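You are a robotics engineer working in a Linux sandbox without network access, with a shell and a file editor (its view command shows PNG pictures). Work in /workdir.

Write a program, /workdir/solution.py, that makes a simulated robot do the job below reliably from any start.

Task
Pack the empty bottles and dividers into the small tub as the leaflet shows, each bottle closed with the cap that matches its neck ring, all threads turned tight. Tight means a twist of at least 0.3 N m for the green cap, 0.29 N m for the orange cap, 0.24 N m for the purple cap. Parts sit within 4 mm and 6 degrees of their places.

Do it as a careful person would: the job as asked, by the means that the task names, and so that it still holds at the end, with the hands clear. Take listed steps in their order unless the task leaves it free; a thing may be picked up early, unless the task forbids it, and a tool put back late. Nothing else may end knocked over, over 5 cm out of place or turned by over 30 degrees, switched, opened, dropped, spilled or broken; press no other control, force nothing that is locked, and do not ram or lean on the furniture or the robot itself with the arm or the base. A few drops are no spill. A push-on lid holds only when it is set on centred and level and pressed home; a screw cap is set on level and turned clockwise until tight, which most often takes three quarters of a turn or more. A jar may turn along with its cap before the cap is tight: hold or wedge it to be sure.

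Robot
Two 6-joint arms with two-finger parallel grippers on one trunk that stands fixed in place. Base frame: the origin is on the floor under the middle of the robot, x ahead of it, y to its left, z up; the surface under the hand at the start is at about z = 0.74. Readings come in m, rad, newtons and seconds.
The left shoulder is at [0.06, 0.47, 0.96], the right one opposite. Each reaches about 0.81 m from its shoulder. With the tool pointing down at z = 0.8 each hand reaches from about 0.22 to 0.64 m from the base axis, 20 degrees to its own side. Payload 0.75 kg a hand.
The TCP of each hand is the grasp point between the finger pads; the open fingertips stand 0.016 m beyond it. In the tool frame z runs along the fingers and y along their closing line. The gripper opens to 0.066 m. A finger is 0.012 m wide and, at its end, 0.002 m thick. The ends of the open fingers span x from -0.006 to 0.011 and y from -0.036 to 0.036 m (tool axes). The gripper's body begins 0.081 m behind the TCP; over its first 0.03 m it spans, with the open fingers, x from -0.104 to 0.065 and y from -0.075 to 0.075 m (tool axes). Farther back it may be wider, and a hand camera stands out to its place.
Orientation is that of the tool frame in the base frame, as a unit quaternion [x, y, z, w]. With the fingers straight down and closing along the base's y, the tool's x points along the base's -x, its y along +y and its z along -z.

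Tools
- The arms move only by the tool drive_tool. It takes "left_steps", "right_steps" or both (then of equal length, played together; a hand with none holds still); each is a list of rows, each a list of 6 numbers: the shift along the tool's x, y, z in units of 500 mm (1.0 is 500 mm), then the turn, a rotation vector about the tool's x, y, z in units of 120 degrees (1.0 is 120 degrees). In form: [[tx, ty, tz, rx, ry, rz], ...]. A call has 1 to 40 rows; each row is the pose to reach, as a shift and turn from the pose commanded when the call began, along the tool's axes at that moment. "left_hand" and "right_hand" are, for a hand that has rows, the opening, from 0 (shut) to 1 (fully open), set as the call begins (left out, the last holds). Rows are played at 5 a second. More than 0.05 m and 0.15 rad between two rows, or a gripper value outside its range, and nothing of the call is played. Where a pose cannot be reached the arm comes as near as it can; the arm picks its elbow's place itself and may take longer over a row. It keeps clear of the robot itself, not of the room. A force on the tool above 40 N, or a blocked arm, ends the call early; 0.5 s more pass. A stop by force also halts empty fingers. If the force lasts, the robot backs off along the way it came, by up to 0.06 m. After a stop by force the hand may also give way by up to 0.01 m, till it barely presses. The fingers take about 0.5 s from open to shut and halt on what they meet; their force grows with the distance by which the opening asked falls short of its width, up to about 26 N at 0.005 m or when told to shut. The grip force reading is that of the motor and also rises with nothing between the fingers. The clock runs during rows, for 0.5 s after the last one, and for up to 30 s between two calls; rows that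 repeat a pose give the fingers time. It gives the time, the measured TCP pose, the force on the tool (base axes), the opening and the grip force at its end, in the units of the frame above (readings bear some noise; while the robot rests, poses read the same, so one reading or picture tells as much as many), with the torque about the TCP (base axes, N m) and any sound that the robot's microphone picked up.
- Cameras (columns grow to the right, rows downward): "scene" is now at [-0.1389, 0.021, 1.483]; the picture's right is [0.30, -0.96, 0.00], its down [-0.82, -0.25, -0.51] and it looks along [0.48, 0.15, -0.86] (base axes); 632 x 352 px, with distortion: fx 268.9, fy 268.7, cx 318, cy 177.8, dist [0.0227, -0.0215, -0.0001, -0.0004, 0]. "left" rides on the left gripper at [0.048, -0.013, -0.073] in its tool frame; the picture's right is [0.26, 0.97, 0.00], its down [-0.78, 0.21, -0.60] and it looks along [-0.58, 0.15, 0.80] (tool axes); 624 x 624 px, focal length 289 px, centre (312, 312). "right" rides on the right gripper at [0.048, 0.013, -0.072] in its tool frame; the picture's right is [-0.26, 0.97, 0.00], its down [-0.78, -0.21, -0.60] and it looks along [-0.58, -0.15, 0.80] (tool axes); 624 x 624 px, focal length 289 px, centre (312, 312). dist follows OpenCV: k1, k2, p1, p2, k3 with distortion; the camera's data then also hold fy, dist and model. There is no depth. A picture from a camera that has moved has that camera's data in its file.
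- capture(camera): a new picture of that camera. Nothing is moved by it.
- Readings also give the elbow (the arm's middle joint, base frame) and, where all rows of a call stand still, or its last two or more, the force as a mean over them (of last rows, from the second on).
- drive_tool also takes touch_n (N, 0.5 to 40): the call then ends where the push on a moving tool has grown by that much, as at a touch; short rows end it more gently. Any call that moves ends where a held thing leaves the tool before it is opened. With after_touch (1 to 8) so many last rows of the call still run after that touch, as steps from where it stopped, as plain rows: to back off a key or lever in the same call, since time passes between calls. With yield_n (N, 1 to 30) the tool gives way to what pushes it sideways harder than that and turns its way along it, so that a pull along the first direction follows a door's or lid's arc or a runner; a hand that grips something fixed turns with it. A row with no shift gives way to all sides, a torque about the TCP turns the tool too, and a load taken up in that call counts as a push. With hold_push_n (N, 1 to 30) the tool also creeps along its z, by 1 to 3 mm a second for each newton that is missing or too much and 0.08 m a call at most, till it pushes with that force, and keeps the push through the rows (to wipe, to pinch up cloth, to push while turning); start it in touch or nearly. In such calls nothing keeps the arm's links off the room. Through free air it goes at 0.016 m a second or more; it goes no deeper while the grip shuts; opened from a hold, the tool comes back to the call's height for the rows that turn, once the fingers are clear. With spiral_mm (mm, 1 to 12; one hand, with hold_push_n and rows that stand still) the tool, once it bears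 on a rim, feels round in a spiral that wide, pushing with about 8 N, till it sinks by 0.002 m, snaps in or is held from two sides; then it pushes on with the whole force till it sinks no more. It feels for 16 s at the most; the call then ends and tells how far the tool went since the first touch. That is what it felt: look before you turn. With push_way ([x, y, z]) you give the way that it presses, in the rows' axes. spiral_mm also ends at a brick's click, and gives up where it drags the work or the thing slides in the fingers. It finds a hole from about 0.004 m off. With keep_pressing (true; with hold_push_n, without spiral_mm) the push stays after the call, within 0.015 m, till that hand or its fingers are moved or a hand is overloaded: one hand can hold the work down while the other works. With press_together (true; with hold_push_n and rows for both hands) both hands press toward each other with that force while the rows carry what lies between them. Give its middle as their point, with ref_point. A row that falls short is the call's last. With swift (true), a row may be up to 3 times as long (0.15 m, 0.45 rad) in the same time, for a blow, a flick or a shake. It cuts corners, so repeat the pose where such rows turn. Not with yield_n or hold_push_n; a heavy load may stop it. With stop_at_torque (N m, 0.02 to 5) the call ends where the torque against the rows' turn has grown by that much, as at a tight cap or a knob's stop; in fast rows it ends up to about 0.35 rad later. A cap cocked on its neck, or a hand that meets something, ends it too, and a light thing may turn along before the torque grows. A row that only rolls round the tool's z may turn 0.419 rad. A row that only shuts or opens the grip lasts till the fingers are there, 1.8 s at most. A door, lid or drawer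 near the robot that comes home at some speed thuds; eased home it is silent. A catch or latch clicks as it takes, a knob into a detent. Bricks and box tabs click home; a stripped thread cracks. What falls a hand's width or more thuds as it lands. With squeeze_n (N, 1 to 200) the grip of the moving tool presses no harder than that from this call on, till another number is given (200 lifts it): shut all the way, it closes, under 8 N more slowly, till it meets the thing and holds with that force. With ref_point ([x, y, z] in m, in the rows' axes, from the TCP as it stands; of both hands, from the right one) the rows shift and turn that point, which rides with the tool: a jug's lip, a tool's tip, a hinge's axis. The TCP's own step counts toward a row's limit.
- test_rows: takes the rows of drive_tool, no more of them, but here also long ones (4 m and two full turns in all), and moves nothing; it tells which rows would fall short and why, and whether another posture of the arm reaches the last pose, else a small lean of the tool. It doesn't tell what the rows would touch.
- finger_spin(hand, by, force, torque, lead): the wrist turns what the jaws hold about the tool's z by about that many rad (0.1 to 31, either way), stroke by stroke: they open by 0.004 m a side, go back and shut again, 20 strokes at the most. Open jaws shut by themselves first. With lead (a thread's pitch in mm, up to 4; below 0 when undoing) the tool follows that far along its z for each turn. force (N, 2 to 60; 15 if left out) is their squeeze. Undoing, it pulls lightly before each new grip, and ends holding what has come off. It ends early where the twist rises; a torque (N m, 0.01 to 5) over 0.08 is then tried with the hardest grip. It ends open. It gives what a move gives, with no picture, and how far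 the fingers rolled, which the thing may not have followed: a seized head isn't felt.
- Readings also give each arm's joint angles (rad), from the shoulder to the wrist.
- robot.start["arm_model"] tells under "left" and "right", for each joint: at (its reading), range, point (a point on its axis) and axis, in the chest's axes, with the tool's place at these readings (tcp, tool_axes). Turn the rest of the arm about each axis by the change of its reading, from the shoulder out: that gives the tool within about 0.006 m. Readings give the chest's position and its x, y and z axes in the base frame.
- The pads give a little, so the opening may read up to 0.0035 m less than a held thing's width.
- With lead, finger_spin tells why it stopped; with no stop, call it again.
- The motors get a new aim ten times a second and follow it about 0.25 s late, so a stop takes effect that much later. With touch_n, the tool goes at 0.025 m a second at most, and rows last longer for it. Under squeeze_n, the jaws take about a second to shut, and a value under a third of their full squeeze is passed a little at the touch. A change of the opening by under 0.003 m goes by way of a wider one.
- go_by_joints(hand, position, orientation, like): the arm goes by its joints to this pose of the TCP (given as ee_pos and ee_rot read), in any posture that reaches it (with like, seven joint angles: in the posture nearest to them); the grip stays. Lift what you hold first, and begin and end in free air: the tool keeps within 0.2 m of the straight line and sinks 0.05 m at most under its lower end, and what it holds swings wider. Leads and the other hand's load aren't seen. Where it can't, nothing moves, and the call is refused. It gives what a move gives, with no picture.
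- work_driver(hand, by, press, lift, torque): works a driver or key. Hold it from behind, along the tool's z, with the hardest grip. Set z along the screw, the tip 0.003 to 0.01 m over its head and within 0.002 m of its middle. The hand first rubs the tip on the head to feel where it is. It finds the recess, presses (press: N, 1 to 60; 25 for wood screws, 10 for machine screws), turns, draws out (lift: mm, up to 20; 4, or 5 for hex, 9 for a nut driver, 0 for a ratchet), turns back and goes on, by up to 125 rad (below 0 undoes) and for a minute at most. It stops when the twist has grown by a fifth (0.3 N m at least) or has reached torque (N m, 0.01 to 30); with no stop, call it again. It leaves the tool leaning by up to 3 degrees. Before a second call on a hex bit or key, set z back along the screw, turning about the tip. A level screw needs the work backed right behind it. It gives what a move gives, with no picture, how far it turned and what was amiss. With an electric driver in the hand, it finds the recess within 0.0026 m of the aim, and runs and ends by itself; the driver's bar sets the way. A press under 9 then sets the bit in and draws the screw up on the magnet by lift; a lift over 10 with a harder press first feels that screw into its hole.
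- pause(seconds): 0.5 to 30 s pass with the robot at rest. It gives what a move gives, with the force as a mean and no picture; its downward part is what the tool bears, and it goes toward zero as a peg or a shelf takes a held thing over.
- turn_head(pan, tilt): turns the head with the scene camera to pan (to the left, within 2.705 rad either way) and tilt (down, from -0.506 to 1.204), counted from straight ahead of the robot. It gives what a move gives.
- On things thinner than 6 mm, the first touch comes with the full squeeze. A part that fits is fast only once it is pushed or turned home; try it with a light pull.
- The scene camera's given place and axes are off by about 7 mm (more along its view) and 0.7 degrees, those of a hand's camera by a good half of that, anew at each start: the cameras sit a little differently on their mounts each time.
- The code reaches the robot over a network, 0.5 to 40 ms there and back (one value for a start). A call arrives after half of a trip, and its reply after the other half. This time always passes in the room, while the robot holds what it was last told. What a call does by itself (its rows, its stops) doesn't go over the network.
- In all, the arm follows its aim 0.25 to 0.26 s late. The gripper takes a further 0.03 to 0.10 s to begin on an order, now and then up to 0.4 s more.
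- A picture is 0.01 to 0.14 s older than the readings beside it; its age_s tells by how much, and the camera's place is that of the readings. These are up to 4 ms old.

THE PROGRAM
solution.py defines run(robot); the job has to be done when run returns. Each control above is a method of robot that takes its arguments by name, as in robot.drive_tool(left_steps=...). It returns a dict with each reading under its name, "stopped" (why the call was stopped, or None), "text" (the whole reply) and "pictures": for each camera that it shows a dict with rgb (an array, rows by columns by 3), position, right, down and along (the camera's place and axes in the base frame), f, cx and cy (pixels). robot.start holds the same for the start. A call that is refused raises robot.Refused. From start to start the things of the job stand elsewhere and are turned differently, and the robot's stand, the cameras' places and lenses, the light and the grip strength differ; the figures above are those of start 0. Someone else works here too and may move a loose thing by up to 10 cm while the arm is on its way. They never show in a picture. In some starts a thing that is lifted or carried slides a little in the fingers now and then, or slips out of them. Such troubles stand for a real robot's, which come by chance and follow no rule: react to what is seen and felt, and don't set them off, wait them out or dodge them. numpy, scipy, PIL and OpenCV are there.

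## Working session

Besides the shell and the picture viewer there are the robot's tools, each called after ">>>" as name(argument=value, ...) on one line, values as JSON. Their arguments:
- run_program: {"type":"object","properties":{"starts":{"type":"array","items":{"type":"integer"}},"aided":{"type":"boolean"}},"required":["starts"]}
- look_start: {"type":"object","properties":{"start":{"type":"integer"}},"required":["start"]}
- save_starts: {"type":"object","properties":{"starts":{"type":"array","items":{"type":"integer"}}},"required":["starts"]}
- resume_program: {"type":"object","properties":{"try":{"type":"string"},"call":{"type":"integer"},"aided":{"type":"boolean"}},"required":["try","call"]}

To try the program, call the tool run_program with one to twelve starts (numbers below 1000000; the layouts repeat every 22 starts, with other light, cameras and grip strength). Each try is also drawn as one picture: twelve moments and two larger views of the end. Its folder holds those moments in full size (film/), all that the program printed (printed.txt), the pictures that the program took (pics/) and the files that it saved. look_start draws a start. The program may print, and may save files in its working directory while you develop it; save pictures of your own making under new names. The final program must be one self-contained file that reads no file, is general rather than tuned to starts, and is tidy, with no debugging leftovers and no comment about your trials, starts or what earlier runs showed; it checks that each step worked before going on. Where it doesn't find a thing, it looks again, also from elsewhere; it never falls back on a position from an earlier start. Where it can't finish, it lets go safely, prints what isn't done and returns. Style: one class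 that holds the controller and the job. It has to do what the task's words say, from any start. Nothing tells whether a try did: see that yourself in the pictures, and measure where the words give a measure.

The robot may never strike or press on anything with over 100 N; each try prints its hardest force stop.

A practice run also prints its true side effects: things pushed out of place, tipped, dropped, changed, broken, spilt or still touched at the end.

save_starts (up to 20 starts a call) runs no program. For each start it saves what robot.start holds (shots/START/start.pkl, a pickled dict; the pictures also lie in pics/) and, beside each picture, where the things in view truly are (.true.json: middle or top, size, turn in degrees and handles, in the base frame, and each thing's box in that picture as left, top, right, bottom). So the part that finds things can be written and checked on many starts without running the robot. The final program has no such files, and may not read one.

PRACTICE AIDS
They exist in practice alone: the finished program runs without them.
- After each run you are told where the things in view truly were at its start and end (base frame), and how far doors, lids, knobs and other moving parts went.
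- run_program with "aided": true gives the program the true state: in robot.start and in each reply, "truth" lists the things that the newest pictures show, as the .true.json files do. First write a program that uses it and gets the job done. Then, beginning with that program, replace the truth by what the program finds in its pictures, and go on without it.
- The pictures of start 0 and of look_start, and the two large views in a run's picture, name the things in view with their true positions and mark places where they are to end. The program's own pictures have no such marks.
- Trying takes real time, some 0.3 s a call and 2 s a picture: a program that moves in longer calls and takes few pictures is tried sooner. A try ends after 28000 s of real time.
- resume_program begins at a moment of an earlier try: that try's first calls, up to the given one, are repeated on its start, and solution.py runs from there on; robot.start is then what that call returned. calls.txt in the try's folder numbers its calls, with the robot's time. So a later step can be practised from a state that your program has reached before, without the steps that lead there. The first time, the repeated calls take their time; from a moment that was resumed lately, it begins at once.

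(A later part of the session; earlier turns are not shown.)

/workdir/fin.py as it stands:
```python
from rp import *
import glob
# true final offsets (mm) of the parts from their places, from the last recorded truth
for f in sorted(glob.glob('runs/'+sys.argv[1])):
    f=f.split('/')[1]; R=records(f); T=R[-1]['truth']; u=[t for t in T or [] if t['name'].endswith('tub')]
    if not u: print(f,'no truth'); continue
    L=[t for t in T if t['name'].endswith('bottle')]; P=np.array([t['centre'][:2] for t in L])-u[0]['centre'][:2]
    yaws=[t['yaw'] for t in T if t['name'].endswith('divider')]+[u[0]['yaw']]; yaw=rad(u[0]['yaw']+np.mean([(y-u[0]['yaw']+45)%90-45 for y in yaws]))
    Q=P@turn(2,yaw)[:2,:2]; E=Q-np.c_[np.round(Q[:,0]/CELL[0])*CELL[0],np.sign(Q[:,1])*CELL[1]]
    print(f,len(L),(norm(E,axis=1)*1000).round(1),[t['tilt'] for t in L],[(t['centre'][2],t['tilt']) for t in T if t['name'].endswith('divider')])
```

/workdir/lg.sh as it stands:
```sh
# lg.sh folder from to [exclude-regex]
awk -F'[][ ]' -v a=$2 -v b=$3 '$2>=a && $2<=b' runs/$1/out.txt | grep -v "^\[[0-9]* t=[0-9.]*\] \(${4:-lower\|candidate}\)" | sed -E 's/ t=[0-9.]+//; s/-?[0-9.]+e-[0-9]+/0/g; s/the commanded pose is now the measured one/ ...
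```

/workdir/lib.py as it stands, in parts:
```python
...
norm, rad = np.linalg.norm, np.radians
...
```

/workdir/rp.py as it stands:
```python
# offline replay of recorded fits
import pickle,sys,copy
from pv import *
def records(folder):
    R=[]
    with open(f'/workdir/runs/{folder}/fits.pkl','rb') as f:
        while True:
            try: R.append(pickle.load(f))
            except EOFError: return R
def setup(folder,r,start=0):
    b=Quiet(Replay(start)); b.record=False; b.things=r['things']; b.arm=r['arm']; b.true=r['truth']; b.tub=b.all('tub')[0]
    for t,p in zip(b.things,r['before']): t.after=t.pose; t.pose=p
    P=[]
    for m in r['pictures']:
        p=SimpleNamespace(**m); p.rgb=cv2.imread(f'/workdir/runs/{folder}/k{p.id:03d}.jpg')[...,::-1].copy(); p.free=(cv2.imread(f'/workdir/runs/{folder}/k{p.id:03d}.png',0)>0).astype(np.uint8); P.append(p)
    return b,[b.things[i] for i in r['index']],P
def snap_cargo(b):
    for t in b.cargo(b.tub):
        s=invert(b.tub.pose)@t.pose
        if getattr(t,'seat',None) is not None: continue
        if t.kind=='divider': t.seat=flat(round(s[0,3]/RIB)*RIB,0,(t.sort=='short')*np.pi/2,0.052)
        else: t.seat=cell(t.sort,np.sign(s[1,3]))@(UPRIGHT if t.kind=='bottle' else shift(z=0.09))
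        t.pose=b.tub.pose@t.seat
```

```bash
cd /workdir && sed -n '822,830p' runs/033_start73/calls.txt | cut -c1-300; awk '($1>=779 && $1<=803)' runs/033_start73/trace.txt | cut -c1-200; bash lg.sh 033_start73 811 824 'lower' 210 | head; cat src/z_dev.py
```

```text
822 1364.8 s drive_tool
823 1365.8 s drive_tool
824 1367.3 s drive_tool
825 1369.2 s drive_tool
826 1370.3 s go_by_joints
827 1373.8 s drive_tool
828 1374.6 s go_by_joints
829 1376.0 s drive_tool
830 1379.5 s drive_tool
779 1309.1 r  [0.3216 0.0683 0.9726] [-0.7  0.7  0.5 -6.7 -2.2  5.6] q [ 1.19  0.46  1.88 -2.81  0.69 -0.21] F [-4.3, -11.3, 2.4] T [0.23, -0.02, -0.15] w 0.0616
780 1310.8 r  [0.3279 0.087  0.8915] [ 0.3  0.1 -0.1 -2.   0.7 -1.1] q [ 1.19  0.66  1.78 -2.82  0.68 -0.21] F [-0.6, 0.5, -1.3] T [-0.21, 0.17, -0.01] w 0.0616
782 1312.5 r  [0.3384 0.1015 0.868 ] [-0.9  0.4 -1.3 -1.8 -3.6 -2.8] q [ 1.18  0.75  1.68 -2.84  0.68 -0.2 ] F [0.3, -2.3, -1.8] T [0.15, -0.1, 0.02] w 0.0616
783 1314.4 r  [0.3602 0.134  0.8588] [-0.9  0.4 -0.3 -0.6 -1.7  4.3] q [ 1.16  0.86  1.48 -2.81  0.58 -0.24] F [0.5, -0.4, -1.9] T [-0.01, -0.03, 0.07] w 0.0616
784 1315.9 r  [0.3588 0.1353 0.8596] [ 0.5 -0.9 -1.1 -1.8  2.1 -4.2] q [ 1.16  0.86  1.48 -2.82  0.59 -0.23] F [-2.0, -1.6, -0.1] T [-0.3, 0.18, -0.03] w 0.0506
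785 1317.6 r  [0.359  0.1353 0.859 ] [-0.1 -0.9 -4.3 -7.4  1.6  0.8] q [ 1.16  0.87  1.48 -2.82  0.59 -0.23] F [-2.2, -6.0, 0.1] T [0.21, -0.19, -0.03] w 0.0506
787 1319.2 l  [0.363  0.1473 0.9574] [-0.5  0.2 -1.   1.7  4.6 -4.5] q [ 0.82  0.32  1.49 -0.    1.33  2.39] F [3.2, -1.7, -0.2] T [-0.07, 0.05, 0.0] w 0.0301
788 1320.6 l  [0.3615 0.1483 0.9562] [ 1.  -0.8  0.2  0.3 -2.4 -1.8] q [ 0.82  0.32  1.49 -0.    1.34  2.39] F [-0.3, 1.7, -1.6] T [0.03, 0.14, 0.01] w 0.0301
789 1321.9 l  [0.3619 0.1482 0.9549] [ 0.6 -0.8  1.5 -1.1 -1.  -1.8] q [ 0.82  0.32  1.49 -0.    1.34  2.39] F [-3.0, 3.0, -3.8] T [-0.18, -0.08, -0.05] w 0.0301
790 1323.2 l  [0.3629 0.1475 0.9557] [-0.4 -0.1  0.7 -2.5 -2.5 -4.5] q [ 0.82  0.32  1.48 -0.    1.34  2.39] F [5.6, -4.5, 1.3] T [0.15, 0.2, 0.0] w 0.0301
791 1324.5 l  [0.3622 0.1471 0.9559] [0.3 0.4 0.5 3.1 3.2 1. ] q [ 0.82  0.32  1.49 -0.    1.33  2.39] F [2.4, -1.7, -0.3] T [0.03, 0.15, 0.04] w 0.0301
793 1325.9 l  [0.3618 0.1471 0.957 ] [ 0.9  0.7 -0.8  0.4  0.4  4. ] q [ 0.82  0.32  1.49 -0.    1.34  2.39] F [-1.4, 0.5, -1.4] T [0.09, -0.06, -0.02] w 0.0301
794 1327.2 l  [0.3637 0.1484 0.9557] [-1.  -0.5  0.5  0.4 -2.3 -1.8] q [ 0.81  0.32  1.49 -0.    1.34  2.39] F [4.9, -5.4, 2.5] T [0.16, 0.26, 0.0] w 0.0301
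795 1328.5 l  [0.3628 0.1475 0.9555] [-0.1  0.3  0.6 -1.1  1.8 -1.7] q [ 0.82  0.32  1.49 -0.    1.34  2.39] F [2.3, -0.6, -1.2] T [-0.1, 0.0, 0.02] w 0.0301
796 1329.8 l  [0.3623 0.1484 0.9564] [ 0.4 -0.5 -0.3 -1.1  1.8 -1.8] q [ 0.82  0.32  1.49 -0.    1.34  2.39] F [2.3, -3.3, 0.6] T [0.13, 0.21, 0.02] w 0.0301
797 1331.1 l  [0.3624 0.1483 0.9568] [ 0.3 -0.5 -0.7  0.4 -2.4  1.2] q [ 0.82  0.32  1.49 -0.    1.34  2.39] F [0.3, 0.2, -0.5] T [0.04, 0.13, -0.02] w 0.0301
799 1332.9 l  [0.3626 0.1484 0.9468] [-0.  -0.4 -0.4 -0.5  1.4  0.8] q [ 0.82  0.34  1.49 -0.    1.34  2.39] F [2.2, -1.9, 0.3] T [0.05, 0.14, 0.05] w 0.0301
800 1334.0 l  [0.3629 0.1486 0.9449] [-0.2 -0.5 -3.9  4.4  7.7  2.8] q [ 0.82  0.32  1.52 -0.    1.29  2.39] F [10.3, -11.3, 4.3] T [0.33, 0.31, 0.01] w 0.0301
801 1336.6 l  [0.363  0.1483 0.9446] [  -0.3   -0.2   -3.5   -6.9    8.1 1920.1] q [ 0.82  0.32  1.52 -0.    1.28  0.47] F [8.3, -8.8, 0.6] T [-0.02, 0.13, 0.09] w 0.0301
802 1338.7 l  [0.3628 0.148  0.9441] [   -0.2     0.1    -3.     16.     -1.6 -2425.2] q [ 0.82  0.32  1.53 -0.    1.28 -1.47] F [4.8, -5.4, -0.4] T [-0.21, 0.07, 0.01] w 0.0301
803 1340.2 l  [0.3626 0.1485 0.9437] [    0.     -0.4    -2.6    13.4     7.5 -1211.4] q [ 0.82  0.32  1.53 -0.    1.28 -2.68] F [5.7, -6.3, 1.3] T [0.2, 0.36, 0.06] w 0.0301
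[811] !! left stopped in row 7 (left hand): the torque grew by the amount asked;  [close_bottles close_bottle screw roll play]
[811] stroke cap orange k146 434.6 False [0.3631 0.149 0.9421] yaws -172.0 69.0 wrist 1 | err [2.182 -0.04218 -0.3547] tilt 0 in tub [5.1 29.0 190.1] true [5.0 28.6 190.5]
[813] tighten -0.04 -0.09 0.11 0.0506 yaws -173.0 69.0 wrist 1
[815] tighten 0.19 0.16 -0.07 0.0506 yaws -173.0 69.0 wrist 2
[817] tighten 0.39 0.38 -0.31 0.0506 yaws -174.0 69.0 wrist 3
[819] tighten 0.41 0.43 -0.32 0.0506 yaws -175.0 69.0 wrist 4
[821] tighten 0.43 0.42 -0.37 0.0506 yaws -176.0 69.0 wrist 5
[823] tighten 0.47 0.46 -0.4 0.0506 yaws -178.0 69.0 wrist 7
import pickle, time, os, traceback
np.set_printoptions(precision=4,suppress=True,linewidth=220)
COL={'lime':'green','peach':'orange','cherry':'purple'}
def from_truth(t):
    w=t['name'].split(); c=t['centre']; yaw=rad(t['yaw']); kind=w[-1]
    if kind=='tub': return kind,'small',flat(c[0],c[1],yaw,c[2]-0.045)
    if kind=='bottle': return kind,COL[w[1]],flat(c[0],c[1],yaw-np.pi/2,c[2]+(0.001 if t['tilt']>80 else 0))@turn(1,rad(t['tilt']-90))
    return kind,w[0],flat(c[0],c[1],yaw,c[2]+(0.0005 if kind=='cap' else 0))
def short(x):
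    if isinstance(x,(float,np.floating)): return f'{x:.4g}'
    if isinstance(x,(list,tuple,np.ndarray)): return '['+' '.join(f'{v:.1f}' if isinstance(x,np.ndarray) and abs(x).max()>3.2 else short(v) for v in x)+']'
    return str(x)
class Dev(Packer):
    calls=0; kept=0; true=None; record=True
    def __init__(self,robot):
        if not robot.start.get('pictures') or 'left' not in robot.start['pictures']:
            robot.start['pictures']=pickle.load(open('/workdir/shots/0/start.pkl','rb'))['pictures']
        super().__init__(robot)
    def note(self,*a):
        with open('out.txt','a') as f: print(f"[{self.calls} t={self.state.get('clock')}]",*map(short,a),file=f)
    def keep(self,picture):
        self.kept+=1; picture.id=self.kept
        if self.record: cv2.imwrite(f'k{self.kept:03d}.jpg',picture.rgb[...,::-1],[1,95]); cv2.imwrite(f'k{self.kept:03d}.png',picture.free*255)
    def fit(self,things,pictures,spreads):
        before=[t.pose for t in self.things]; index=[i for t in things for i,u in enumerate(self.things) if u is t]
        r=super().fit(things,pictures,spreads)
        if self.record and self.capper:
            P=[{k:v for k,v in vars(p).items() if k not in('rgb','free')} for p in pictures]
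            with open('fits.pkl','ab') as f: pickle.dump(dict(call=self.calls,things=self.things,before=before,index=index,pictures=P,spreads=[spreads(t) for t in things],arm=self.arm,shown=r,truth=self.true,tool={h:self.pose(h) for h in SIDE}),f)
        return r
    def trace(self,hand,tag=''):
        s=self.state; extra=[l for l in s['text'].split('\n') if not l.startswith(('left_','right_','chest','head','clock')) and 'joints allow' not in l and not l.startswith(('stops so far','stopped in'))]
        if s['stopped'] or extra: self.note('!!',hand,s['stopped'],*extra,[f.name for f in traceback.extract_stack()[-6:-1]])
        with open('trace.txt','a') as f: print(self.calls,s['clock'],hand[0],tag,self.pose(hand)[:3,3],(self.miss(hand)*1000).round(1),'q',self.joints(hand).round(2),'F',s[hand+'_force'],'T',s[hand+'_ft_torque'],'w',self.width(hand),file=f)
    def truths(self,thing,p):
        T=[t for t in self.true or [] if from_truth(t)[:2]==(thing.kind,thing.sort)]
        return min(T,key=lambda t:norm(from_truth(t)[2][:3,3]-p[:3,3]),default=None)
    def tell(self,thing,tag='',*a):
        h=next((h for h in SIDE if self.arm[h].held is thing),None); p=self.pose(h)@self.arm[h].hold if h and tag!='held' else thing.pose
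        t=self.truths(thing,p); more=[]
        if t:
            T=from_truth(t)[2]; more=['| err',(p-T)[:3,3]*1000,'tilt',t['tilt']]; tt=self.truths(self.tub,self.tub.pose)
            if thing is self.tub: more+=['yaw',np.degrees(wrap(place_of(p)[2]-place_of(T)[2],np.pi))]
            elif tt and norm((p-self.tub.pose)[:2,3])<0.13:
                U=from_truth(tt)[2]; U=U@turn(2,np.pi*(U[:3,0]@self.tub.pose[:3,0]<0))
                more+=['in tub',(invert(self.tub.pose)@p)[:3,3]*1000,'true',(invert(U)@T)[:3,3]*1000]
        self.note(tag,thing.kind,thing.sort,f'k{self.kept}',*a,*more)
    def yaws(self):
        c=self.pose(self.capper)[:3,3]; T=[min([t for t in self.true or [] if t['name'].endswith(k)],key=lambda t:norm(np.array(t['centre'][:2])-c[:2]),default=None) for k in('cap','bottle')]
        return 'cap/bottle yaw %s %s wrist %.0f'%(*[t and t['yaw'] for t in T],np.degrees(self.wrist()))
    def truth_world(self,truth):
        self.things=[make(k,s,'rack' if k=='divider' else 'table',p) for k,s,p in map(from_truth,truth)]
        self.tub=self.all('tub')[0]; D=self.all('divider')
        self.rack=make('rack','wooden','table',flat(*np.mean([d.pose[:2,3] for d in D],0),heading(D[0].pose[:3,0]),TABLE)); self.things.append(self.rack)
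    def checkpoint(self,name):
        d={k:v for k,v in self.__dict__.items() if k not in('robot','state','last_sights')}
        pickle.dump(d,open(f'cp_{name}.pkl','wb')); self.note('checkpoint',name,'call',self.calls,'cpu',time.process_time(),'wall',time.strftime('%H:%M:%S'))
    def restore(self,path):
        self.__dict__.update(pickle.load(open(path,'rb')))
class Counting:
    def __init__(s,robot,owner): s.r=robot; s.o=owner; s.Refused=robot.Refused; s.start=robot.start
    def __getattr__(s,k):
        f=getattr(s.r,k)
        def g(**a):
            r=f(**a); s.o.calls+=1; s.o.true=r.get('truth') or s.o.true; return r
        return g
def dev_run(robot,cls,main):
    b=cls(robot); b.robot=Counting(robot,b)
    try: main(b)
    except Exception: b.note(traceback.format_exc())
    b.note('cpu',time.process_time())
def which_start():
    return int(os.getcwd().rstrip('/').split('start')[-1].split('_')[0])
```

```bash
cd /workdir && cat > cl.py <<'E'
import glob,re,sys,numpy as np
R=[]
for f in sorted(glob.glob('runs/0%s/out.txt'%sys.argv[1])):
    tr={int(l.split()[0]):l for l in open(f.replace('out.txt','trace.txt'))}
    for l in open(f):
        if '] closed cap' in l and 'true' in l:
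            c=int(l[1:].split()[0]); true=[float(x) for x in l.split('true')[1].strip(' []\n').split()]
            g=lambda c:[np.array(b.split(),float) for b in re.findall(r'\[([^\]]*)\]',tr[c])]
            a,b,p=g(c),g(c-1),g(c-2)
            nxt=[k for k in range(c+1,c+4) if k in tr and tr[k].split()[2]!=tr[c].split()[2]]
            R.append((f.split('/')[1],c,true[2],a[1][2],np.linalg.norm(b[0]-p[0])*1000,float(tr[c-2].split()[-1]),g(nxt[0])[0][2] if nxt else 0))
print(len(R))
for k in range(2,7): print(k,np.percentile([r[k] for r in R],[0,1,5,25,50,75,95,99,100]).round(4))
for r in sorted(R,key=lambda r:-r[2])[:8]: print(r)
print()
for r in sorted(R,key=lambda r:r[3])[:8]: print(r)
E
python3 cl.py '3[0-3]_*'
```

```text
Traceback (most recent call last):
  File "/workdir/cl.py", line 9, in <module>
    a,b,p=g(c),g(c-1),g(c-2)
          ~^^^
  File "/workdir/cl.py", line 8, in <lambda>
    g=lambda c:[np.array(b.split(),float) for b in re.findall(r'\[([^\]]*)\]',tr[c])]
                ~~~~~~~~^^^^^^^^^^^^^^^^^
ValueError: could not convert string to float: '1.7,'
```

```bash
cd /workdir && sed -i "s/np.array(b.split(),float)/np.array(b.replace(',',' ').split(),float)/" cl.py && python3 cl.py '3[0-3]_*'
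```

```text
191
2 [189.5 189.5 189.5 190.5 191.5 192.5 193.5 193.6 203.5]
3 [-16.4  -16.03 -14.75 -11.5   -8.8   -6.8   -5.7   -5.24  -4.2 ]
4 [0.     0.     0.1    0.1414 0.2449 0.5291 1.1352 1.5727 2.01  ]
5 [0.0293 0.0294 0.0294 0.0296 0.0299 0.03   0.0301 0.0302 0.0302]
6 [0.8584 0.859  0.8599 0.8615 0.8622 0.8634 0.865  0.8659 0.8893]
('033_start73', 825, 203.5, np.float64(-9.6), np.float64(2.0099751242241726), 0.0297, np.float64(0.8893))
('030_start35', 485, 194.5, np.float64(-8.8), np.float64(0.09999999999998899), 0.0296, np.float64(0.8657))
('030_start18', 636, 193.5, np.float64(-8.4), np.float64(0.5830951894845753), 0.0297, np.float64(0.8656))
('030_start18', 890, 193.5, np.float64(-8.5), np.float64(0.24494897427838147), 0.03, np.float64(0.8639))
('030_start20', 553, 193.5, np.float64(-7.5), np.float64(0.14142135623731356), 0.0298, np.float64(0.8647))
('030_start20', 663, 193.5, np.float64(-10.0), np.float64(0.22360679774995434), 0.03, np.float64(0.8658))
('030_start21', 1011, 193.5, np.float64(-8.9), np.float64(1.2328828005937675), 0.03, np.float64(0.8659))
('030_start34', 679, 193.5, np.float64(-7.7), np.float64(0.1732050807569648), 0.0297, np.float64(0.8646))

('030_start20', 832, 192.5, np.float64(-16.4), np.float64(0.14142135623729393), 0.03, np.float64(0.8652))
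('033_start69', 620, 191.5, np.float64(-16.3), np.float64(0.24494897427832482), 0.03, np.float64(0.8634))
('033_start77', 677, 190.5, np.float64(-16.0), np.float64(0.600000000000008), 0.0302, np.float64(0.8612))
('031_start19', 1126, 192.5, np.float64(-15.9), np.float64(0.24494897427829648), 0.0297, np.float64(0.8618))
('033_start71', 805, 190.5, np.float64(-15.9), np.float64(0.24494897427829085), 0.0301, np.float64(0.8622))
('031_start55', 795, 191.5, np.float64(-15.2), np.float64(0.5099019513592659), 0.0297, np.float64(0.8615))
('031_start45', 775, 191.5, np.float64(-15.0), np.float64(0.5000000000000226), 0.03, np.float64(0.8641))
('033_start84', 773, 190.5, np.float64(-15.0), np.float64(0.3741657386773863), 0.03, np.float64(0.8601))
```

```bash
cd /workdir && cat src/q_tub.py src/u_finish.py src/k_class.py
```

```text
    # ---- Bringing the tub into reach ----

    def station_cost(self, places, capper):
        """How badly the tub serves at these places, with its +y side toward the holding arm.

        The capping arm has to come straight down on that row, the other one to reach it from the side.
        """
        poses, holder = flat(*places.T), OTHER[capper]
        row = carry(poses, np.array([[x, CELL[1], 0] for x in (-CELL[0], CELL[0])]))[..., :2]
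        near, far = (norm(row - SHOULDER[hand][:2], axis=-1).max(1) for hand in (capper, holder))
        askew = wrap(heading(SHOULDER[holder][:2] - row.mean(1)) - places[:, 2] - np.pi / 2)
        rack = gap(poses[:, :3, 3] + (TABLE + 0.012) * Z, solids_of(self.rack))
        cost = ((np.maximum(near - 0.51, 0) / 0.01) ** 2 + (np.maximum(far - 0.69, 0) / 0.015) ** 2 + (askew / 0.12) ** 2
                + (np.maximum(0.15 - rack, 0) / 0.008) ** 2 + (np.maximum(self.edge + 0.13 - places[:, 0], 0) / 0.015) ** 2)
        stand = row[..., 0].min(1) + 0.18 * poses[:, 0, 1] - STAND[0]  # room for the hand that comes from the side
        cost += (np.maximum(near - 0.526, 0) / 0.002) ** 2 + (np.maximum(0.04 - stand, 0) / 0.008) ** 2
        for divider in self.all('divider', place='rack'):
            cost += (np.maximum(0.03 - tub_room(places, placed_balls(divider, divider.pose)), 0) / 0.003) ** 2
        return cost

    def choose_sides(self):
        """The arm that has the more room beside the rack screws the caps on; the tub's station is on its side."""
        options = []
        for hand, side in SIDE.items():
            places = np.stack(grid(np.arange(0.3, 0.55, 0.005), side * np.arange(0.05, 0.35, 0.005),
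                                   np.pi / 2 + side * rad(np.arange(40, 90, 3))), -1)
            cost = self.station_cost(places, hand) + 30 * side * self.rack.pose[1, 3]
            options.append((cost.min(), hand, places[cost.argmin()]))
        _, self.capper, self.station = min(options)
        self.holder = OTHER[self.capper]

    def station_room(self):
        """Where nothing may lie, so that the tub can be turned round."""
        return [block(shift(*self.station[:2], TABLE), [0, 0, 0.2], 0.125)]

    def tub_way(self, goal):
        """Places (x, y, yaw) along which the tub can slide to the goal, around the rack and loose things."""
        start, step, turns = place_of(self.tub.pose), 0.015, 18
        axes = [start[0] + step * np.arange(-28, 20), start[1] + step * np.arange(-38, 39), start[2] + np.arange(turns) * np.pi / turns]
        axes[0] = axes[0][(axes[0] > min(self.edge + 0.07, start[0] - step)) & (axes[0] < max(0.7, start[0] + step))]
        axes[1] = axes[1][abs(axes[1]) < max(0.34, abs(start[1]) + step)]
        places = np.stack(np.meshgrid(*axes, indexing='ij'), -1)
        fixed = [placed_balls(thing, thing.pose) for thing in [self.rack] + self.all('divider', place='rack')]
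        fixed.append([[self.back + 1, start[1], 0, 1]])
        loose = [placed_balls(thing, thing.pose) for thing in self.all('bottle', place='table') + self.all('cap', place='table')]
        toll = 1 + (np.maximum(0.03 - tub_room(places, np.vstack(fixed)), 0) / 0.005) ** 2
        if loose:
            toll += 4 * np.clip(1 - tub_room(places, np.vstack(loose)) / 0.02, 0, 1)
        toll += 20 * np.maximum(places[..., 0] - 0.55, 0)
        index = np.arange(toll.size).reshape(toll.shape)
        tails, heads, lengths = [], [], []
        for move in list(itertools.product((-1, 0, 1), repeat=3))[:13]:
            inner = tuple(slice(max(d, 0), n + min(d, 0)) for d, n in zip(move[:2], toll.shape))
            tails.append(index[inner].ravel())
            heads.append(np.roll(index, move, (0, 1, 2))[inner].ravel())
            lengths.append(norm(move) * (toll.flat[tails[-1]] + toll.flat[heads[-1]]))
        graph = sparse.csr_matrix((np.concatenate(lengths), (np.concatenate(tails), np.concatenate(heads))), (toll.size,) * 2)
        first, last = (index.flat[(norm(places[..., :2] - end[:2], axis=-1) + abs(wrap(places[..., 2] - end[2], np.pi))).argmin()]
                       for end in (start, goal))
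        previous, nodes = csgraph.dijkstra(graph, False, last, return_predecessors=True)[1], [first]
        while nodes[-1] != last:
            nodes.append(previous[nodes[-1]])
        way = np.vstack([start, places.reshape(-1, 3)[nodes[1:-1]], goal])
        way[:, 2] = np.unwrap(way[:, 2], period=np.pi)
        for _ in range(3):
            way[1:-1] = (way[:-2] + 2 * way[1:-1] + way[2:]) / 4
        return way

    def drag_tub(self, way):
        """Pinches the wall where that takes the tub farthest along the way, and slides it there."""
        grasps, cargo, drag = wall_grasps(), self.cargo(self.tub), None
        poses = flat(*way.T, TABLE) @ grasps.poses[:, None]
        paths = np.concatenate([poses[:, :1] @ shift(z=-0.06), poses], 1)
        solids, balls = self.solids(self.tub, *cargo), hand_balls(grasps.opening)
        inside = gap(carry(poses[:, 0], balls[:, :3]), [solid for thing in cargo for solid in solids_of(thing)]) - balls[:, 3]
        cost = np.where(inside.min(1) > 0.002, grasps.cost, np.inf)
        for count in range(len(way), 1, -1):
            options = [self.choose(hand, paths[:, :count + 1], cost, grasps.opening, solids) for hand in self.free_hands()]
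            drag = min(filter(None, options), key=lambda option: option.cost, default=None)
            if drag:
                break
        if drag is None:
            raise RuntimeError('the tub is out of reach')
        hand = drag.hand
        self.note('drag', hand, count, len(way), way[0], way[count - 1], drag.cost)  #dev
        self.park(OTHER[hand])
        self.travel(hand, drag.joints[0], grasps.opening)
        if not self.look_at(self.tub, hand):
            return
        goal = self.tub.pose @ grasps.poses[drag.index]
        self.glide(hand, goal @ shift(z=-0.028))
        if not self.in_place(hand):
            return
        self.glide(hand, goal, step=0.012)
        if grasps.width[0] < self.shut(hand) < grasps.width[1]:
            self.note('pinch', self.width(hand), self.miss(hand) * 1000)  #dev
            hold = invert(self.pose(hand)) @ self.tub.pose
            self.follow(hand, np.vstack([np.linspace(a, b, 3)[1:] for a, b in zip(drag.joints[1:], drag.joints[2:])]))
            self.settle(hand, 0.003, tries=2)
            self.move(self.tub, flat(*place_of(self.pose(hand) @ hold), TABLE))
        self.let_go(hand, grasps.opening)
        self.look_at(self.tub, hand)

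    def steer_tub(self, goal):
        """Slides and turns the full tub toward the goal: the fingers, dipped in among the necks, push the bottles."""
        step = goal - place_of(self.tub.pose)
        step[2] = np.clip(step[2], -1.7, 1.7)
        slack = 0.006 if abs(step[2]) > 0.4 else 0.015  # a long turn wedges the fingers between two bottles
        play = np.r_[slack * step[:2] / max(norm(step[:2]), 0.01), PADDLE_PLAY * np.clip(step[2] / 0.05, -1, 1)]
        grasps = shift(z=PADDLE_HEIGHT) @ tool(rad([90, -90]))
        moves = np.vstack([np.linspace(0, step + play, 12), step])

        def path(grasp):
            poses = flat(*(place_of(self.tub.pose) + moves).T, TABLE) @ grasp
            return np.concatenate([above(poses[:1], 0.085)[0], poses])

        paths = np.array([path(grasp) for grasp in grasps])
        paddle = self.choose(self.capper, paths, 0, PADDLE_WIDTH, []) or self.choose(self.holder, paths, 0, PADDLE_WIDTH, [])
        if paddle is None:
            raise RuntimeError('the tub is out of reach')
        hand = paddle.hand
        self.park(OTHER[hand])
        self.travel(hand, paddle.joints[0], PADDLE_WIDTH)
        if not self.look_at(self.tub, hand):
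            return
        poses = path(grasps[paddle.index])
        if self.lower(hand, poses[1], (0.05, 0)):
            self.glide(hand, poses[-2], step=0.008, angle=0.07)
            self.tell(self.tub, 'steered', step, self.miss(hand) * 1000)  #dev
            self.glide(hand, poses[-1], step=0.008)
            self.move(self.tub, poses[-1] @ invert(grasps[paddle.index]))
        self.glide(hand, shift(z=0.085) @ self.pose(hand), step=0.012)
        self.look_at(self.tub, hand)

    def clear_way(self, way):
        """Lays aside what lies in the tub's way or at its station; tells whether anything did."""
        keep_out = [block(flat(*place, TABLE), [*TUB_HALF, 0.2]) for place in way] + self.station_room()
        moved = False
        for thing in sorted(self.all('bottle', place='table') + self.all('cap', place='table'),
                            key=lambda thing: (thing.kind != 'bottle', -abs(thing.pose[1, 3]))):
            balls = placed_balls(thing, thing.pose)
            if (gap(balls[:, :3], keep_out[2:]) - balls[:, 3]).min() < 0.008:
                self.put_aside(thing, keep_out)
                moved = True
        return moved

    def bring_tub(self, half_turns=0, slack=6):
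        """Slides the tub to where both arms can work on it; a full one can also be turned round."""
        least = self.station_cost(self.station[None], self.capper)[0]
        yaw = place_of(self.tub.pose)[2]
        left = wrap(self.station[2] - yaw, np.pi) + half_turns * np.pi
        for attempt in range(12):
            place = place_of(self.tub.pose)
            left, yaw = left - wrap(place[2] - yaw), place[2]
            cost = self.station_cost(np.array([place, place + [0, 0, np.pi]]), self.capper).min()
            self.note('station', place, self.station, cost - least, left) if attempt else 0  #dev
            if cost < least + (max(3, attempt + 1) if attempt else slack) and (abs(left) < 1 or not half_turns):
                return
            if len(self.all('bottle', place='tub')) == 6:
                self.steer_tub(np.r_[self.station[:2], yaw + left])
            else:
                way = self.tub_way(self.station)
                if not self.clear_way(way):
                    self.drag_tub(way)
        raise RuntimeError('the tub could not be brought into reach')
    # ---- The last check ----

    def inspect(self):
        """Looks at the packed tub from several sides; returns each cap that shows, with the way to the middle of its cell."""
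        point, pictures, caps = self.tub.pose[:3, 3] + 0.11 * Z, [], self.all('cap', place='tub')
        for hand, turns in ((self.holder, [-0.7, 0.7]), (self.capper, [-1.3, 0, 1.3])):
            self.park(OTHER[hand])
            for toward in heading(point - SHOULDER[hand]) + np.array(turns):
                view = self.choose_view(hand, point, 0.25, rad(35), toward)
                if view is not None:
                    self.travel(hand, view, FULL_OPENING)
                    pictures.append(self.snap(hand))
        if not self.spot(self.tub, pictures):
            self.find_again(self.tub)
        shown = self.fit([self.tub] + caps, pictures, lambda thing: SETTLED if thing is self.tub else [0.003, 0.003, 0.001, 0, 0, 0])
        ways = []
        for cap, share in zip(caps, shown[1:]):
            self.tell(cap, 'inspect', share, (invert(self.tub.pose) @ cap.pose - cap.seat)[:3, 3] * 1000)  #dev
            if share > 0.55:
                ways.append((cap, (self.tub.pose @ cap.seat - cap.pose)[:3, 3] * [1, 1, 0]))
        return ways

    def shift_bottle(self, cap, way):
        """Lifts a bottle a little by its cap and sets it down this much farther."""
        hand, grasps = self.capper, cap_grasps([0])
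        solids = [solid for other in self.all('cap', place='tub') if other is not cap for solid in solids_of(other)]
        grasp = self.choose(hand, above(cap.pose @ grasps.poses[0], 0.05, 0), 0, 0.042, solids)
        if grasp is None:
            return
        self.travel(hand, grasp.joints[0], 0.042)
        if not self.look_at(cap, hand):
            return
        goal = cap.pose @ grasps.poses[0, grasp.index]
        self.glide(hand, goal, step=0.012)
        self.settle(hand, 0.0008)
        if grasps.width[0] < self.shut(hand, LIGHT_SQUEEZE) < grasps.width[1]:
            end = shift(*way) @ self.pose(hand)
            self.glide(hand, shift(z=0.004) @ end, step=0.003)
            self.settle(hand, 0.0006, (0, 0, 0.15))
            self.glide(hand, end, step=0.003)
            self.tell(cap, 'shifted', self.miss(hand) * 1000)  #dev
            cap.pose = shift(*way) @ cap.pose
        low = self.pose(hand)
        self.grip(hand, 0.046)
        self.glide(hand, shift(z=0.05) @ low)
        self.left_behind(hand, cap, low)

    def centre_bottles(self):
        """The bottles have play in their cells: those off the middle are set right. Tells whether all are seen there."""
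        for limit in (0.002, 0.0024, 0.0026, 0.003, 0.004):
            ways = self.inspect()
            astray = [(cap, way) for cap, way in ways if norm(way) > limit]
            if not astray and len(ways) == 6:
                return True
            for cap, way in astray:
                self.shift_bottle(cap, way)
        return False

    # ---- The job ----

    def do_job(self):
        self.survey(self.survey_pictures())
        for thing in self.things:
            if thing.place == 'lost':
                self.find_again(thing)
        self.choose_sides()
        self.checkpoint('survey')  #dev
        self.pack_dividers()
        self.checkpoint('dividers')  #dev
        self.pack_bottles()
        self.checkpoint('bottles')  #dev
        self.close_bottles()
        if not self.centre_bottles():
            print('Not done: a bottle is not seen within 4 mm of the middle of its cell.')

    def give_up(self):
        """Lays down what the hands hold."""
        for hand, arm in self.arm.items():
            if self.holds(hand):
                thing = arm.held
                x, y = grid(np.arange(self.edge + 0.1, self.back - 0.1, 0.02), SIDE[hand] * np.arange(0.1, 0.5, 0.02))
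                spot = np.c_[x, y, 0 * x + TABLE + 0.02][gap(np.c_[x, y, 0 * x + TABLE + 0.02], self.solids()[1:]).argmax()]
                pose = shift(*spot) @ tool(0)
                balls = carry(pose, arm.load[:, :3])[:, 2] - arm.load[:, 3]
                pose = shift(z=TABLE - min(balls.min(), spot[2] - 0.016)) @ pose
                self.travel(hand, inverse(hand, shift(z=0.12) @ pose)[0][0])
                self.glide(hand, pose, step=0.012)
                self.let_go(hand, FULL_OPENING)

    def report(self):
        """Prints what isn't done."""
        for thing in self.things:
            if thing.kind in ('divider', 'bottle', 'cap') and thing.place != 'tub':
                print('Not done: one %s %s is not in its place.' % (thing.sort, thing.kind))
            elif thing.kind == 'cap' and thing.twist < TIGHT[thing.sort]:
                print('Not done: one %s cap is not tight.' % thing.sort)

    def run(self):
        try:
            self.do_job()
        except (RuntimeError, self.robot.Refused) as trouble:
            print('Stopped early: %s.' % trouble)
            self.note(traceback.format_exc())  #dev
            for step in (self.free_bottle, self.give_up):
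                with contextlib.suppress(RuntimeError, self.robot.Refused):
                    step()
        for hand in SIDE:
            with contextlib.suppress(RuntimeError, self.robot.Refused):
                self.park(hand)
        self.report()
class Packer:
    """The controller of both arms, what is known of the table, and the job."""

    def __init__(self, robot):
        self.robot, self.state = robot, robot.start
        self.random = np.random.default_rng(0)
        self.arm = {hand: SimpleNamespace(offset=np.zeros(6), seat=np.eye(4), mount=np.eye(4),
                                          gain=np.ones(3, np.float32), load=None, held=None) for hand in SIDE}
        for hand in SIDE:
            self.forget_command(hand)
            self.arm[hand].lens = invert(self.read_pose(hand)) @ camera_pose(robot.start['pictures'][hand])
        self.things, self.tub, self.rack = [], None, None
        self.edge, self.back = 0.3, 0.7  # x of the table's near edge and of the leaflet's foot
        self.capper = self.holder = self.station = self.grip_height = None

    def all(self, kind, **wanted):
        return [thing for thing in self.things
                if thing.kind == kind and all(getattr(thing, key) == value for key, value in wanted.items())]

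    def free_hands(self):
        return [hand for hand in SIDE if self.arm[hand].held is None]

    def cargo(self, thing):
        """What sits in the thing and moves with it."""
        return [other for other in self.things if thing is self.tub and other.place == 'tub']

    def solids(self, *skip):
        """The table, what is stored at its back, and the things that no hand holds."""
        fixed = [block(shift(z=TABLE - 0.5), [2, 2, 0.5]), block(shift(self.back + 0.55, 0, TABLE), [0.5, 2, 0.12])]
        things = [thing for thing in self.things if thing.place not in ('hand', 'lost') and id(thing) not in map(id, skip)]
        return fixed + [solid for thing in things for solid in solids_of(thing)]

    def move(self, thing, pose):
        """Notes where a thing is; what sits in it goes along."""
        thing.pose = pose
        for other in self.cargo(thing):
            other.pose = pose @ other.seat
```

```bash
cd /workdir && bash lg.sh 033_start74 140 200 'lower' 200 | head -40; awk '($1>=160 && $1<=176)' runs/033_start74/trace.txt | cut -c1-200; python3 fin.py '033*'
```

```text
[143] spot cap green k40 0.8889 [-0.06655 1.024 0 0 0 0] | err [2.024 3.067 0] tilt 0
[143] station [0.5625 -0.1039 0.2307] [0.385 0.175 2.688] 1.559e+04 -0.6845
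[143] drag left 26 26 [0.5625 -0.1039 0.2307] [0.385 0.175 -0.4538] 13.23
[146] spot tub small k41 0.365 [0.492 -2.012 0 0 0 0.117] | err [3.4 2.3 0.0] tilt 0 yaw 0.2272
[146] find again tub small table
[156] spot tub small k44 0.9112 [0.3524 -1.264 0 0 0 -1.431] | err [3.112 2.989 0] tilt 0 yaw 0.1385
[165] pinch 0.0025 [-2.9 3.1 -16.3 22.2 15.4 -4.8]
[169] !! left stopped in row 3 (left hand): the force on the tool passed its limit at 42 N (the readings are from after the stop);  [pack bring_tub drag_tub settle play]
[172] spot tub small k45 0.3161 [3.3 1.3 0.0 0.0 0.0 18.7] | err [12.7 21.9 0.0] tilt 0 yaw 1
[172] find again tub small table
[179] spot tub small k48 0.9481 [3.4 -19.4 0.0 0.0 0.0 9.7] | err [3.9 3.1 0.0] tilt 0 yaw 0.4842
[179] station [0.3969 0.1581 -0.4279] [0.385 0.175 2.688] 12.75 -0.0259
[179] drag left 2 2 [0.3969 0.1581 -0.4279] [0.385 0.175 -0.4538] 1.97
[181] spot tub small k49 0.5184 [-0.6 0.6 0.0 0.0 0.0 -4.1] | err [3.6 3.9 0.0] tilt 0 yaw 0.2517
[184] pinch 0.0025 [-0.3937 0.7478 -1.664 3.13 2.747 -0.4608]
[188] spot tub small k50 0.5255 [-0.1 0.6 0.0 0.0 0.0 -3.5] | err [3.3 4.3 0.0] tilt 0 yaw -0.4034
[188] station [0.3853 0.1743 -0.4608] [0.385 0.175 2.688] -0.03912 0.007041
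[188] divider left 3.547 1.794 0.005833
[191] spot divider long k51 0.9455 [1.653 -0.1224 0 0 0 -0.6609] | err [2.783 1.934 0] tilt 0
[196] take left divider long width 0.0029 miss [0.4 -0.4 2.2 -1.9 -4.0 -5.7]
160 321.3 l  [ 0.4549 -0.0678  0.8455] [-0.3 -0.8  4.2 -3.7 -1.6  0.1] q [ 0.86  0.93  0.92  0.39  0.78 -0.69] F [2.1, -1.6, -3.4] T [-0.07, 0.0, 0.0] w 0.0243
161 322.6 l  [ 0.4557 -0.068   0.8462] [-1.2 -0.7  3.5  1.5  0.7 -2.9] q [ 0.86  0.93  0.92  0.39  0.77 -0.69] F [13.9, -14.0, -1.5] T [0.22, 0.19, -0.13] w 0.0243
162 323.9 l  [ 0.4567 -0.0695  0.8535] [-2.2  0.8 -3.8  7.   8.3 -0. ] q [ 0.86  0.92  0.91  0.39  0.78 -0.69] F [7.0, -6.1, 0.2] T [0.03, 0.12, -0.04] w 0.0243
163 325.3 l  [ 0.4541 -0.0681  0.8458] [ 0.4 -0.5  3.9 -3.9 -4.6 -0.4] q [ 0.86  0.93  0.92  0.39  0.78 -0.69] F [6.7, -7.6, -0.7] T [0.23, 0.17, -0.14] w 0.0243
164 327.1 l  [ 0.4616 -0.0862  0.8427] [ -3.4   1.9 -16.   19.   16.7   0.5] q [ 0.87  1.01  0.79  0.37  0.8  -0.66] F [-9.5, 10.9, 4.3] T [0.01, -0.09, 0.02] w 0.0241
165 328.6 l  [ 0.461  -0.0874  0.8431] [ -2.9   3.1 -16.3  22.2  15.4  -4.8] q [ 0.87  1.01  0.79  0.37  0.8  -0.65] F [-10.8, 12.2, 2.0] T [-0.38, -0.21, 0.22] w 0.0025
166 337.2 l  [0.4061 0.2252 0.8415] [-89.4  32.1 -14.8  25.4  35.9   4.8] q [ 0.34  0.47  1.82  0.74  1.03 -2.15] F [15.4, -6.4, 5.8] T [-0.17, 0.05, -0.12] w 0.0024
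167 340.3 l  [0.33   0.2546 0.8415] [-13.4   2.8 -14.8  24.5  46.7 -18. ] q [ 0.33  0.26  2.18  0.82  0.91 -2.28] F [3.3, 4.2, 16.8] T [0.19, -0.46, 0.16] w 0.0024
168 341.9 l  [0.3277 0.2542 0.8415] [-11.    3.1 -14.7  24.7  48.3 -22.8] q [ 0.34  0.26  2.19  0.83  0.9  -2.28] F [-3.9, 4.2, 15.5] T [0.18, -0.55, 0.3] w 0.0024
169 342.9 l  [0.3278 0.2539 0.8415] [-11.1   3.4 -14.8  26.2  46.9 -20.8] q [ 0.34  0.26  2.19  0.83  0.9  -2.28] F [-4.1, 0.2, 2.0] T [0.26, -0.31, 0.07] w 0.0024
170 344.4 l  [0.3277 0.254  0.8414] [-0.  -0.1 -0.1  1.   1.1  0.5] q [ 0.34  0.26  2.19  0.83  0.9  -2.28] F [4.9, -1.1, 0.3] T [-0.08, 0.28, -0.16] w 0.0244
171 346.4 l  [0.3391 0.2781 0.9032] [-2.3  0.3 -5.   5.8 13.9 -5.3] q [ 0.26  0.11  2.13  0.71  1.08 -2.17] F [-4.3, 2.2, -2.9] T [-0.05, -0.07, 0.08] w 0.0244
173 347.3 l joints [0.3408 0.2777 0.9123] [-0.4  0.2 -1.   2.8  2.2 -1.1] q [ 0.26  0.08  2.13  0.71  1.08 -2.17] F [7.3, -1.6, -4.2] T [0.02, 0.14, -0.04] w 0.0244
174 349.2 l  [0.4348 0.2694 0.932 ] [ 1.1 -1.5 -0.3  1.9  0.6 -1.6] q [ 0.41  0.3   1.61  0.18  1.25 -1.74] F [-6.5, 3.3, -3.1] T [-0.15, -0.24, 0.07] w 0.0658
176 352.1 l  [0.3423 0.2514 0.9311] [-1.9  0.3  0.6  4.  -0.1  2.3] q [ 0.62 -0.01  2.04  0.09  0.95 -0.48] F [4.5, -4.1, 0.6] T [0.08, 0.04, 0.02] w 0.0658
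033_start66 6 [3.9 3.8 2.6 2.8 1.3 1.9] [0, 0, 0, 0, 0, 0] [(0.792, 0), (0.792, 0), (0.792, 0)]
033_start69 6 [2.8 0.9 0.5 0.9 1.2 2.2] [0, 0, 0, 0, 0, 0] [(0.792, 0), (0.792, 0), (0.792, 0)]
033_start71 6 [2.4 2.1 1.3 1.4 1.3 2.2] [0, 0, 0, 0, 0, 0] [(0.792, 0), (0.792, 0), (0.792, 0)]
033_start72 6 [1.9 2.2 3.2 2.6 2.  1.8] [0, 0, 0, 0, 0, 0] [(0.792, 0), (0.792, 0), (0.792, 0)]
033_start73 6 [  2.7   1.5   2.4 495.5   3.2   1.8] [0, 0, 0, 80, 0, 0] [(0.792, 0), (0.792, 1), (0.792, 0)]
033_start74 6 [1.3 1.4 1.8 1.4 0.4 0.8] [0, 0, 0, 0, 0, 0] [(0.792, 0), (0.792, 0), (0.792, 0)]
033_start75 6 [1.4 1.7 2.  2.5 2.5 3.5] [0, 0, 0, 0, 0, 0] [(0.792, 0), (0.792, 0), (0.792, 0)]
033_start77 6 [2.6 1.4 0.9 1.9 1.1 1.9] [0, 0, 0, 0, 0, 0] [(0.792, 0), (0.792, 0), (0.792, 0)]
033_start78 6 [1.  2.2 3.  0.3 2.8 2.3] [0, 0, 0, 0, 0, 0] [(0.792, 0), (0.792, 0), (0.792, 0)]
033_start81 6 [2.5 2.5 1.3 1.3 1.  1.8] [0, 0, 0, 0, 0, 0] [(0.792, 0), (0.792, 0), (0.792, 0)]
033_start84 6 [2.6 1.  1.3 1.1 1.3 2.1] [0, 0, 0, 0, 0, 0] [(0.792, 0), (0.792, 0), (0.792, 0)]
033_start87 6 [2.  1.4 1.7 1.5 1.8 1.4] [0, 0, 0, 0, 0, 0] [(0.792, 0), (0.792, 0), (0.792, 0)]
```

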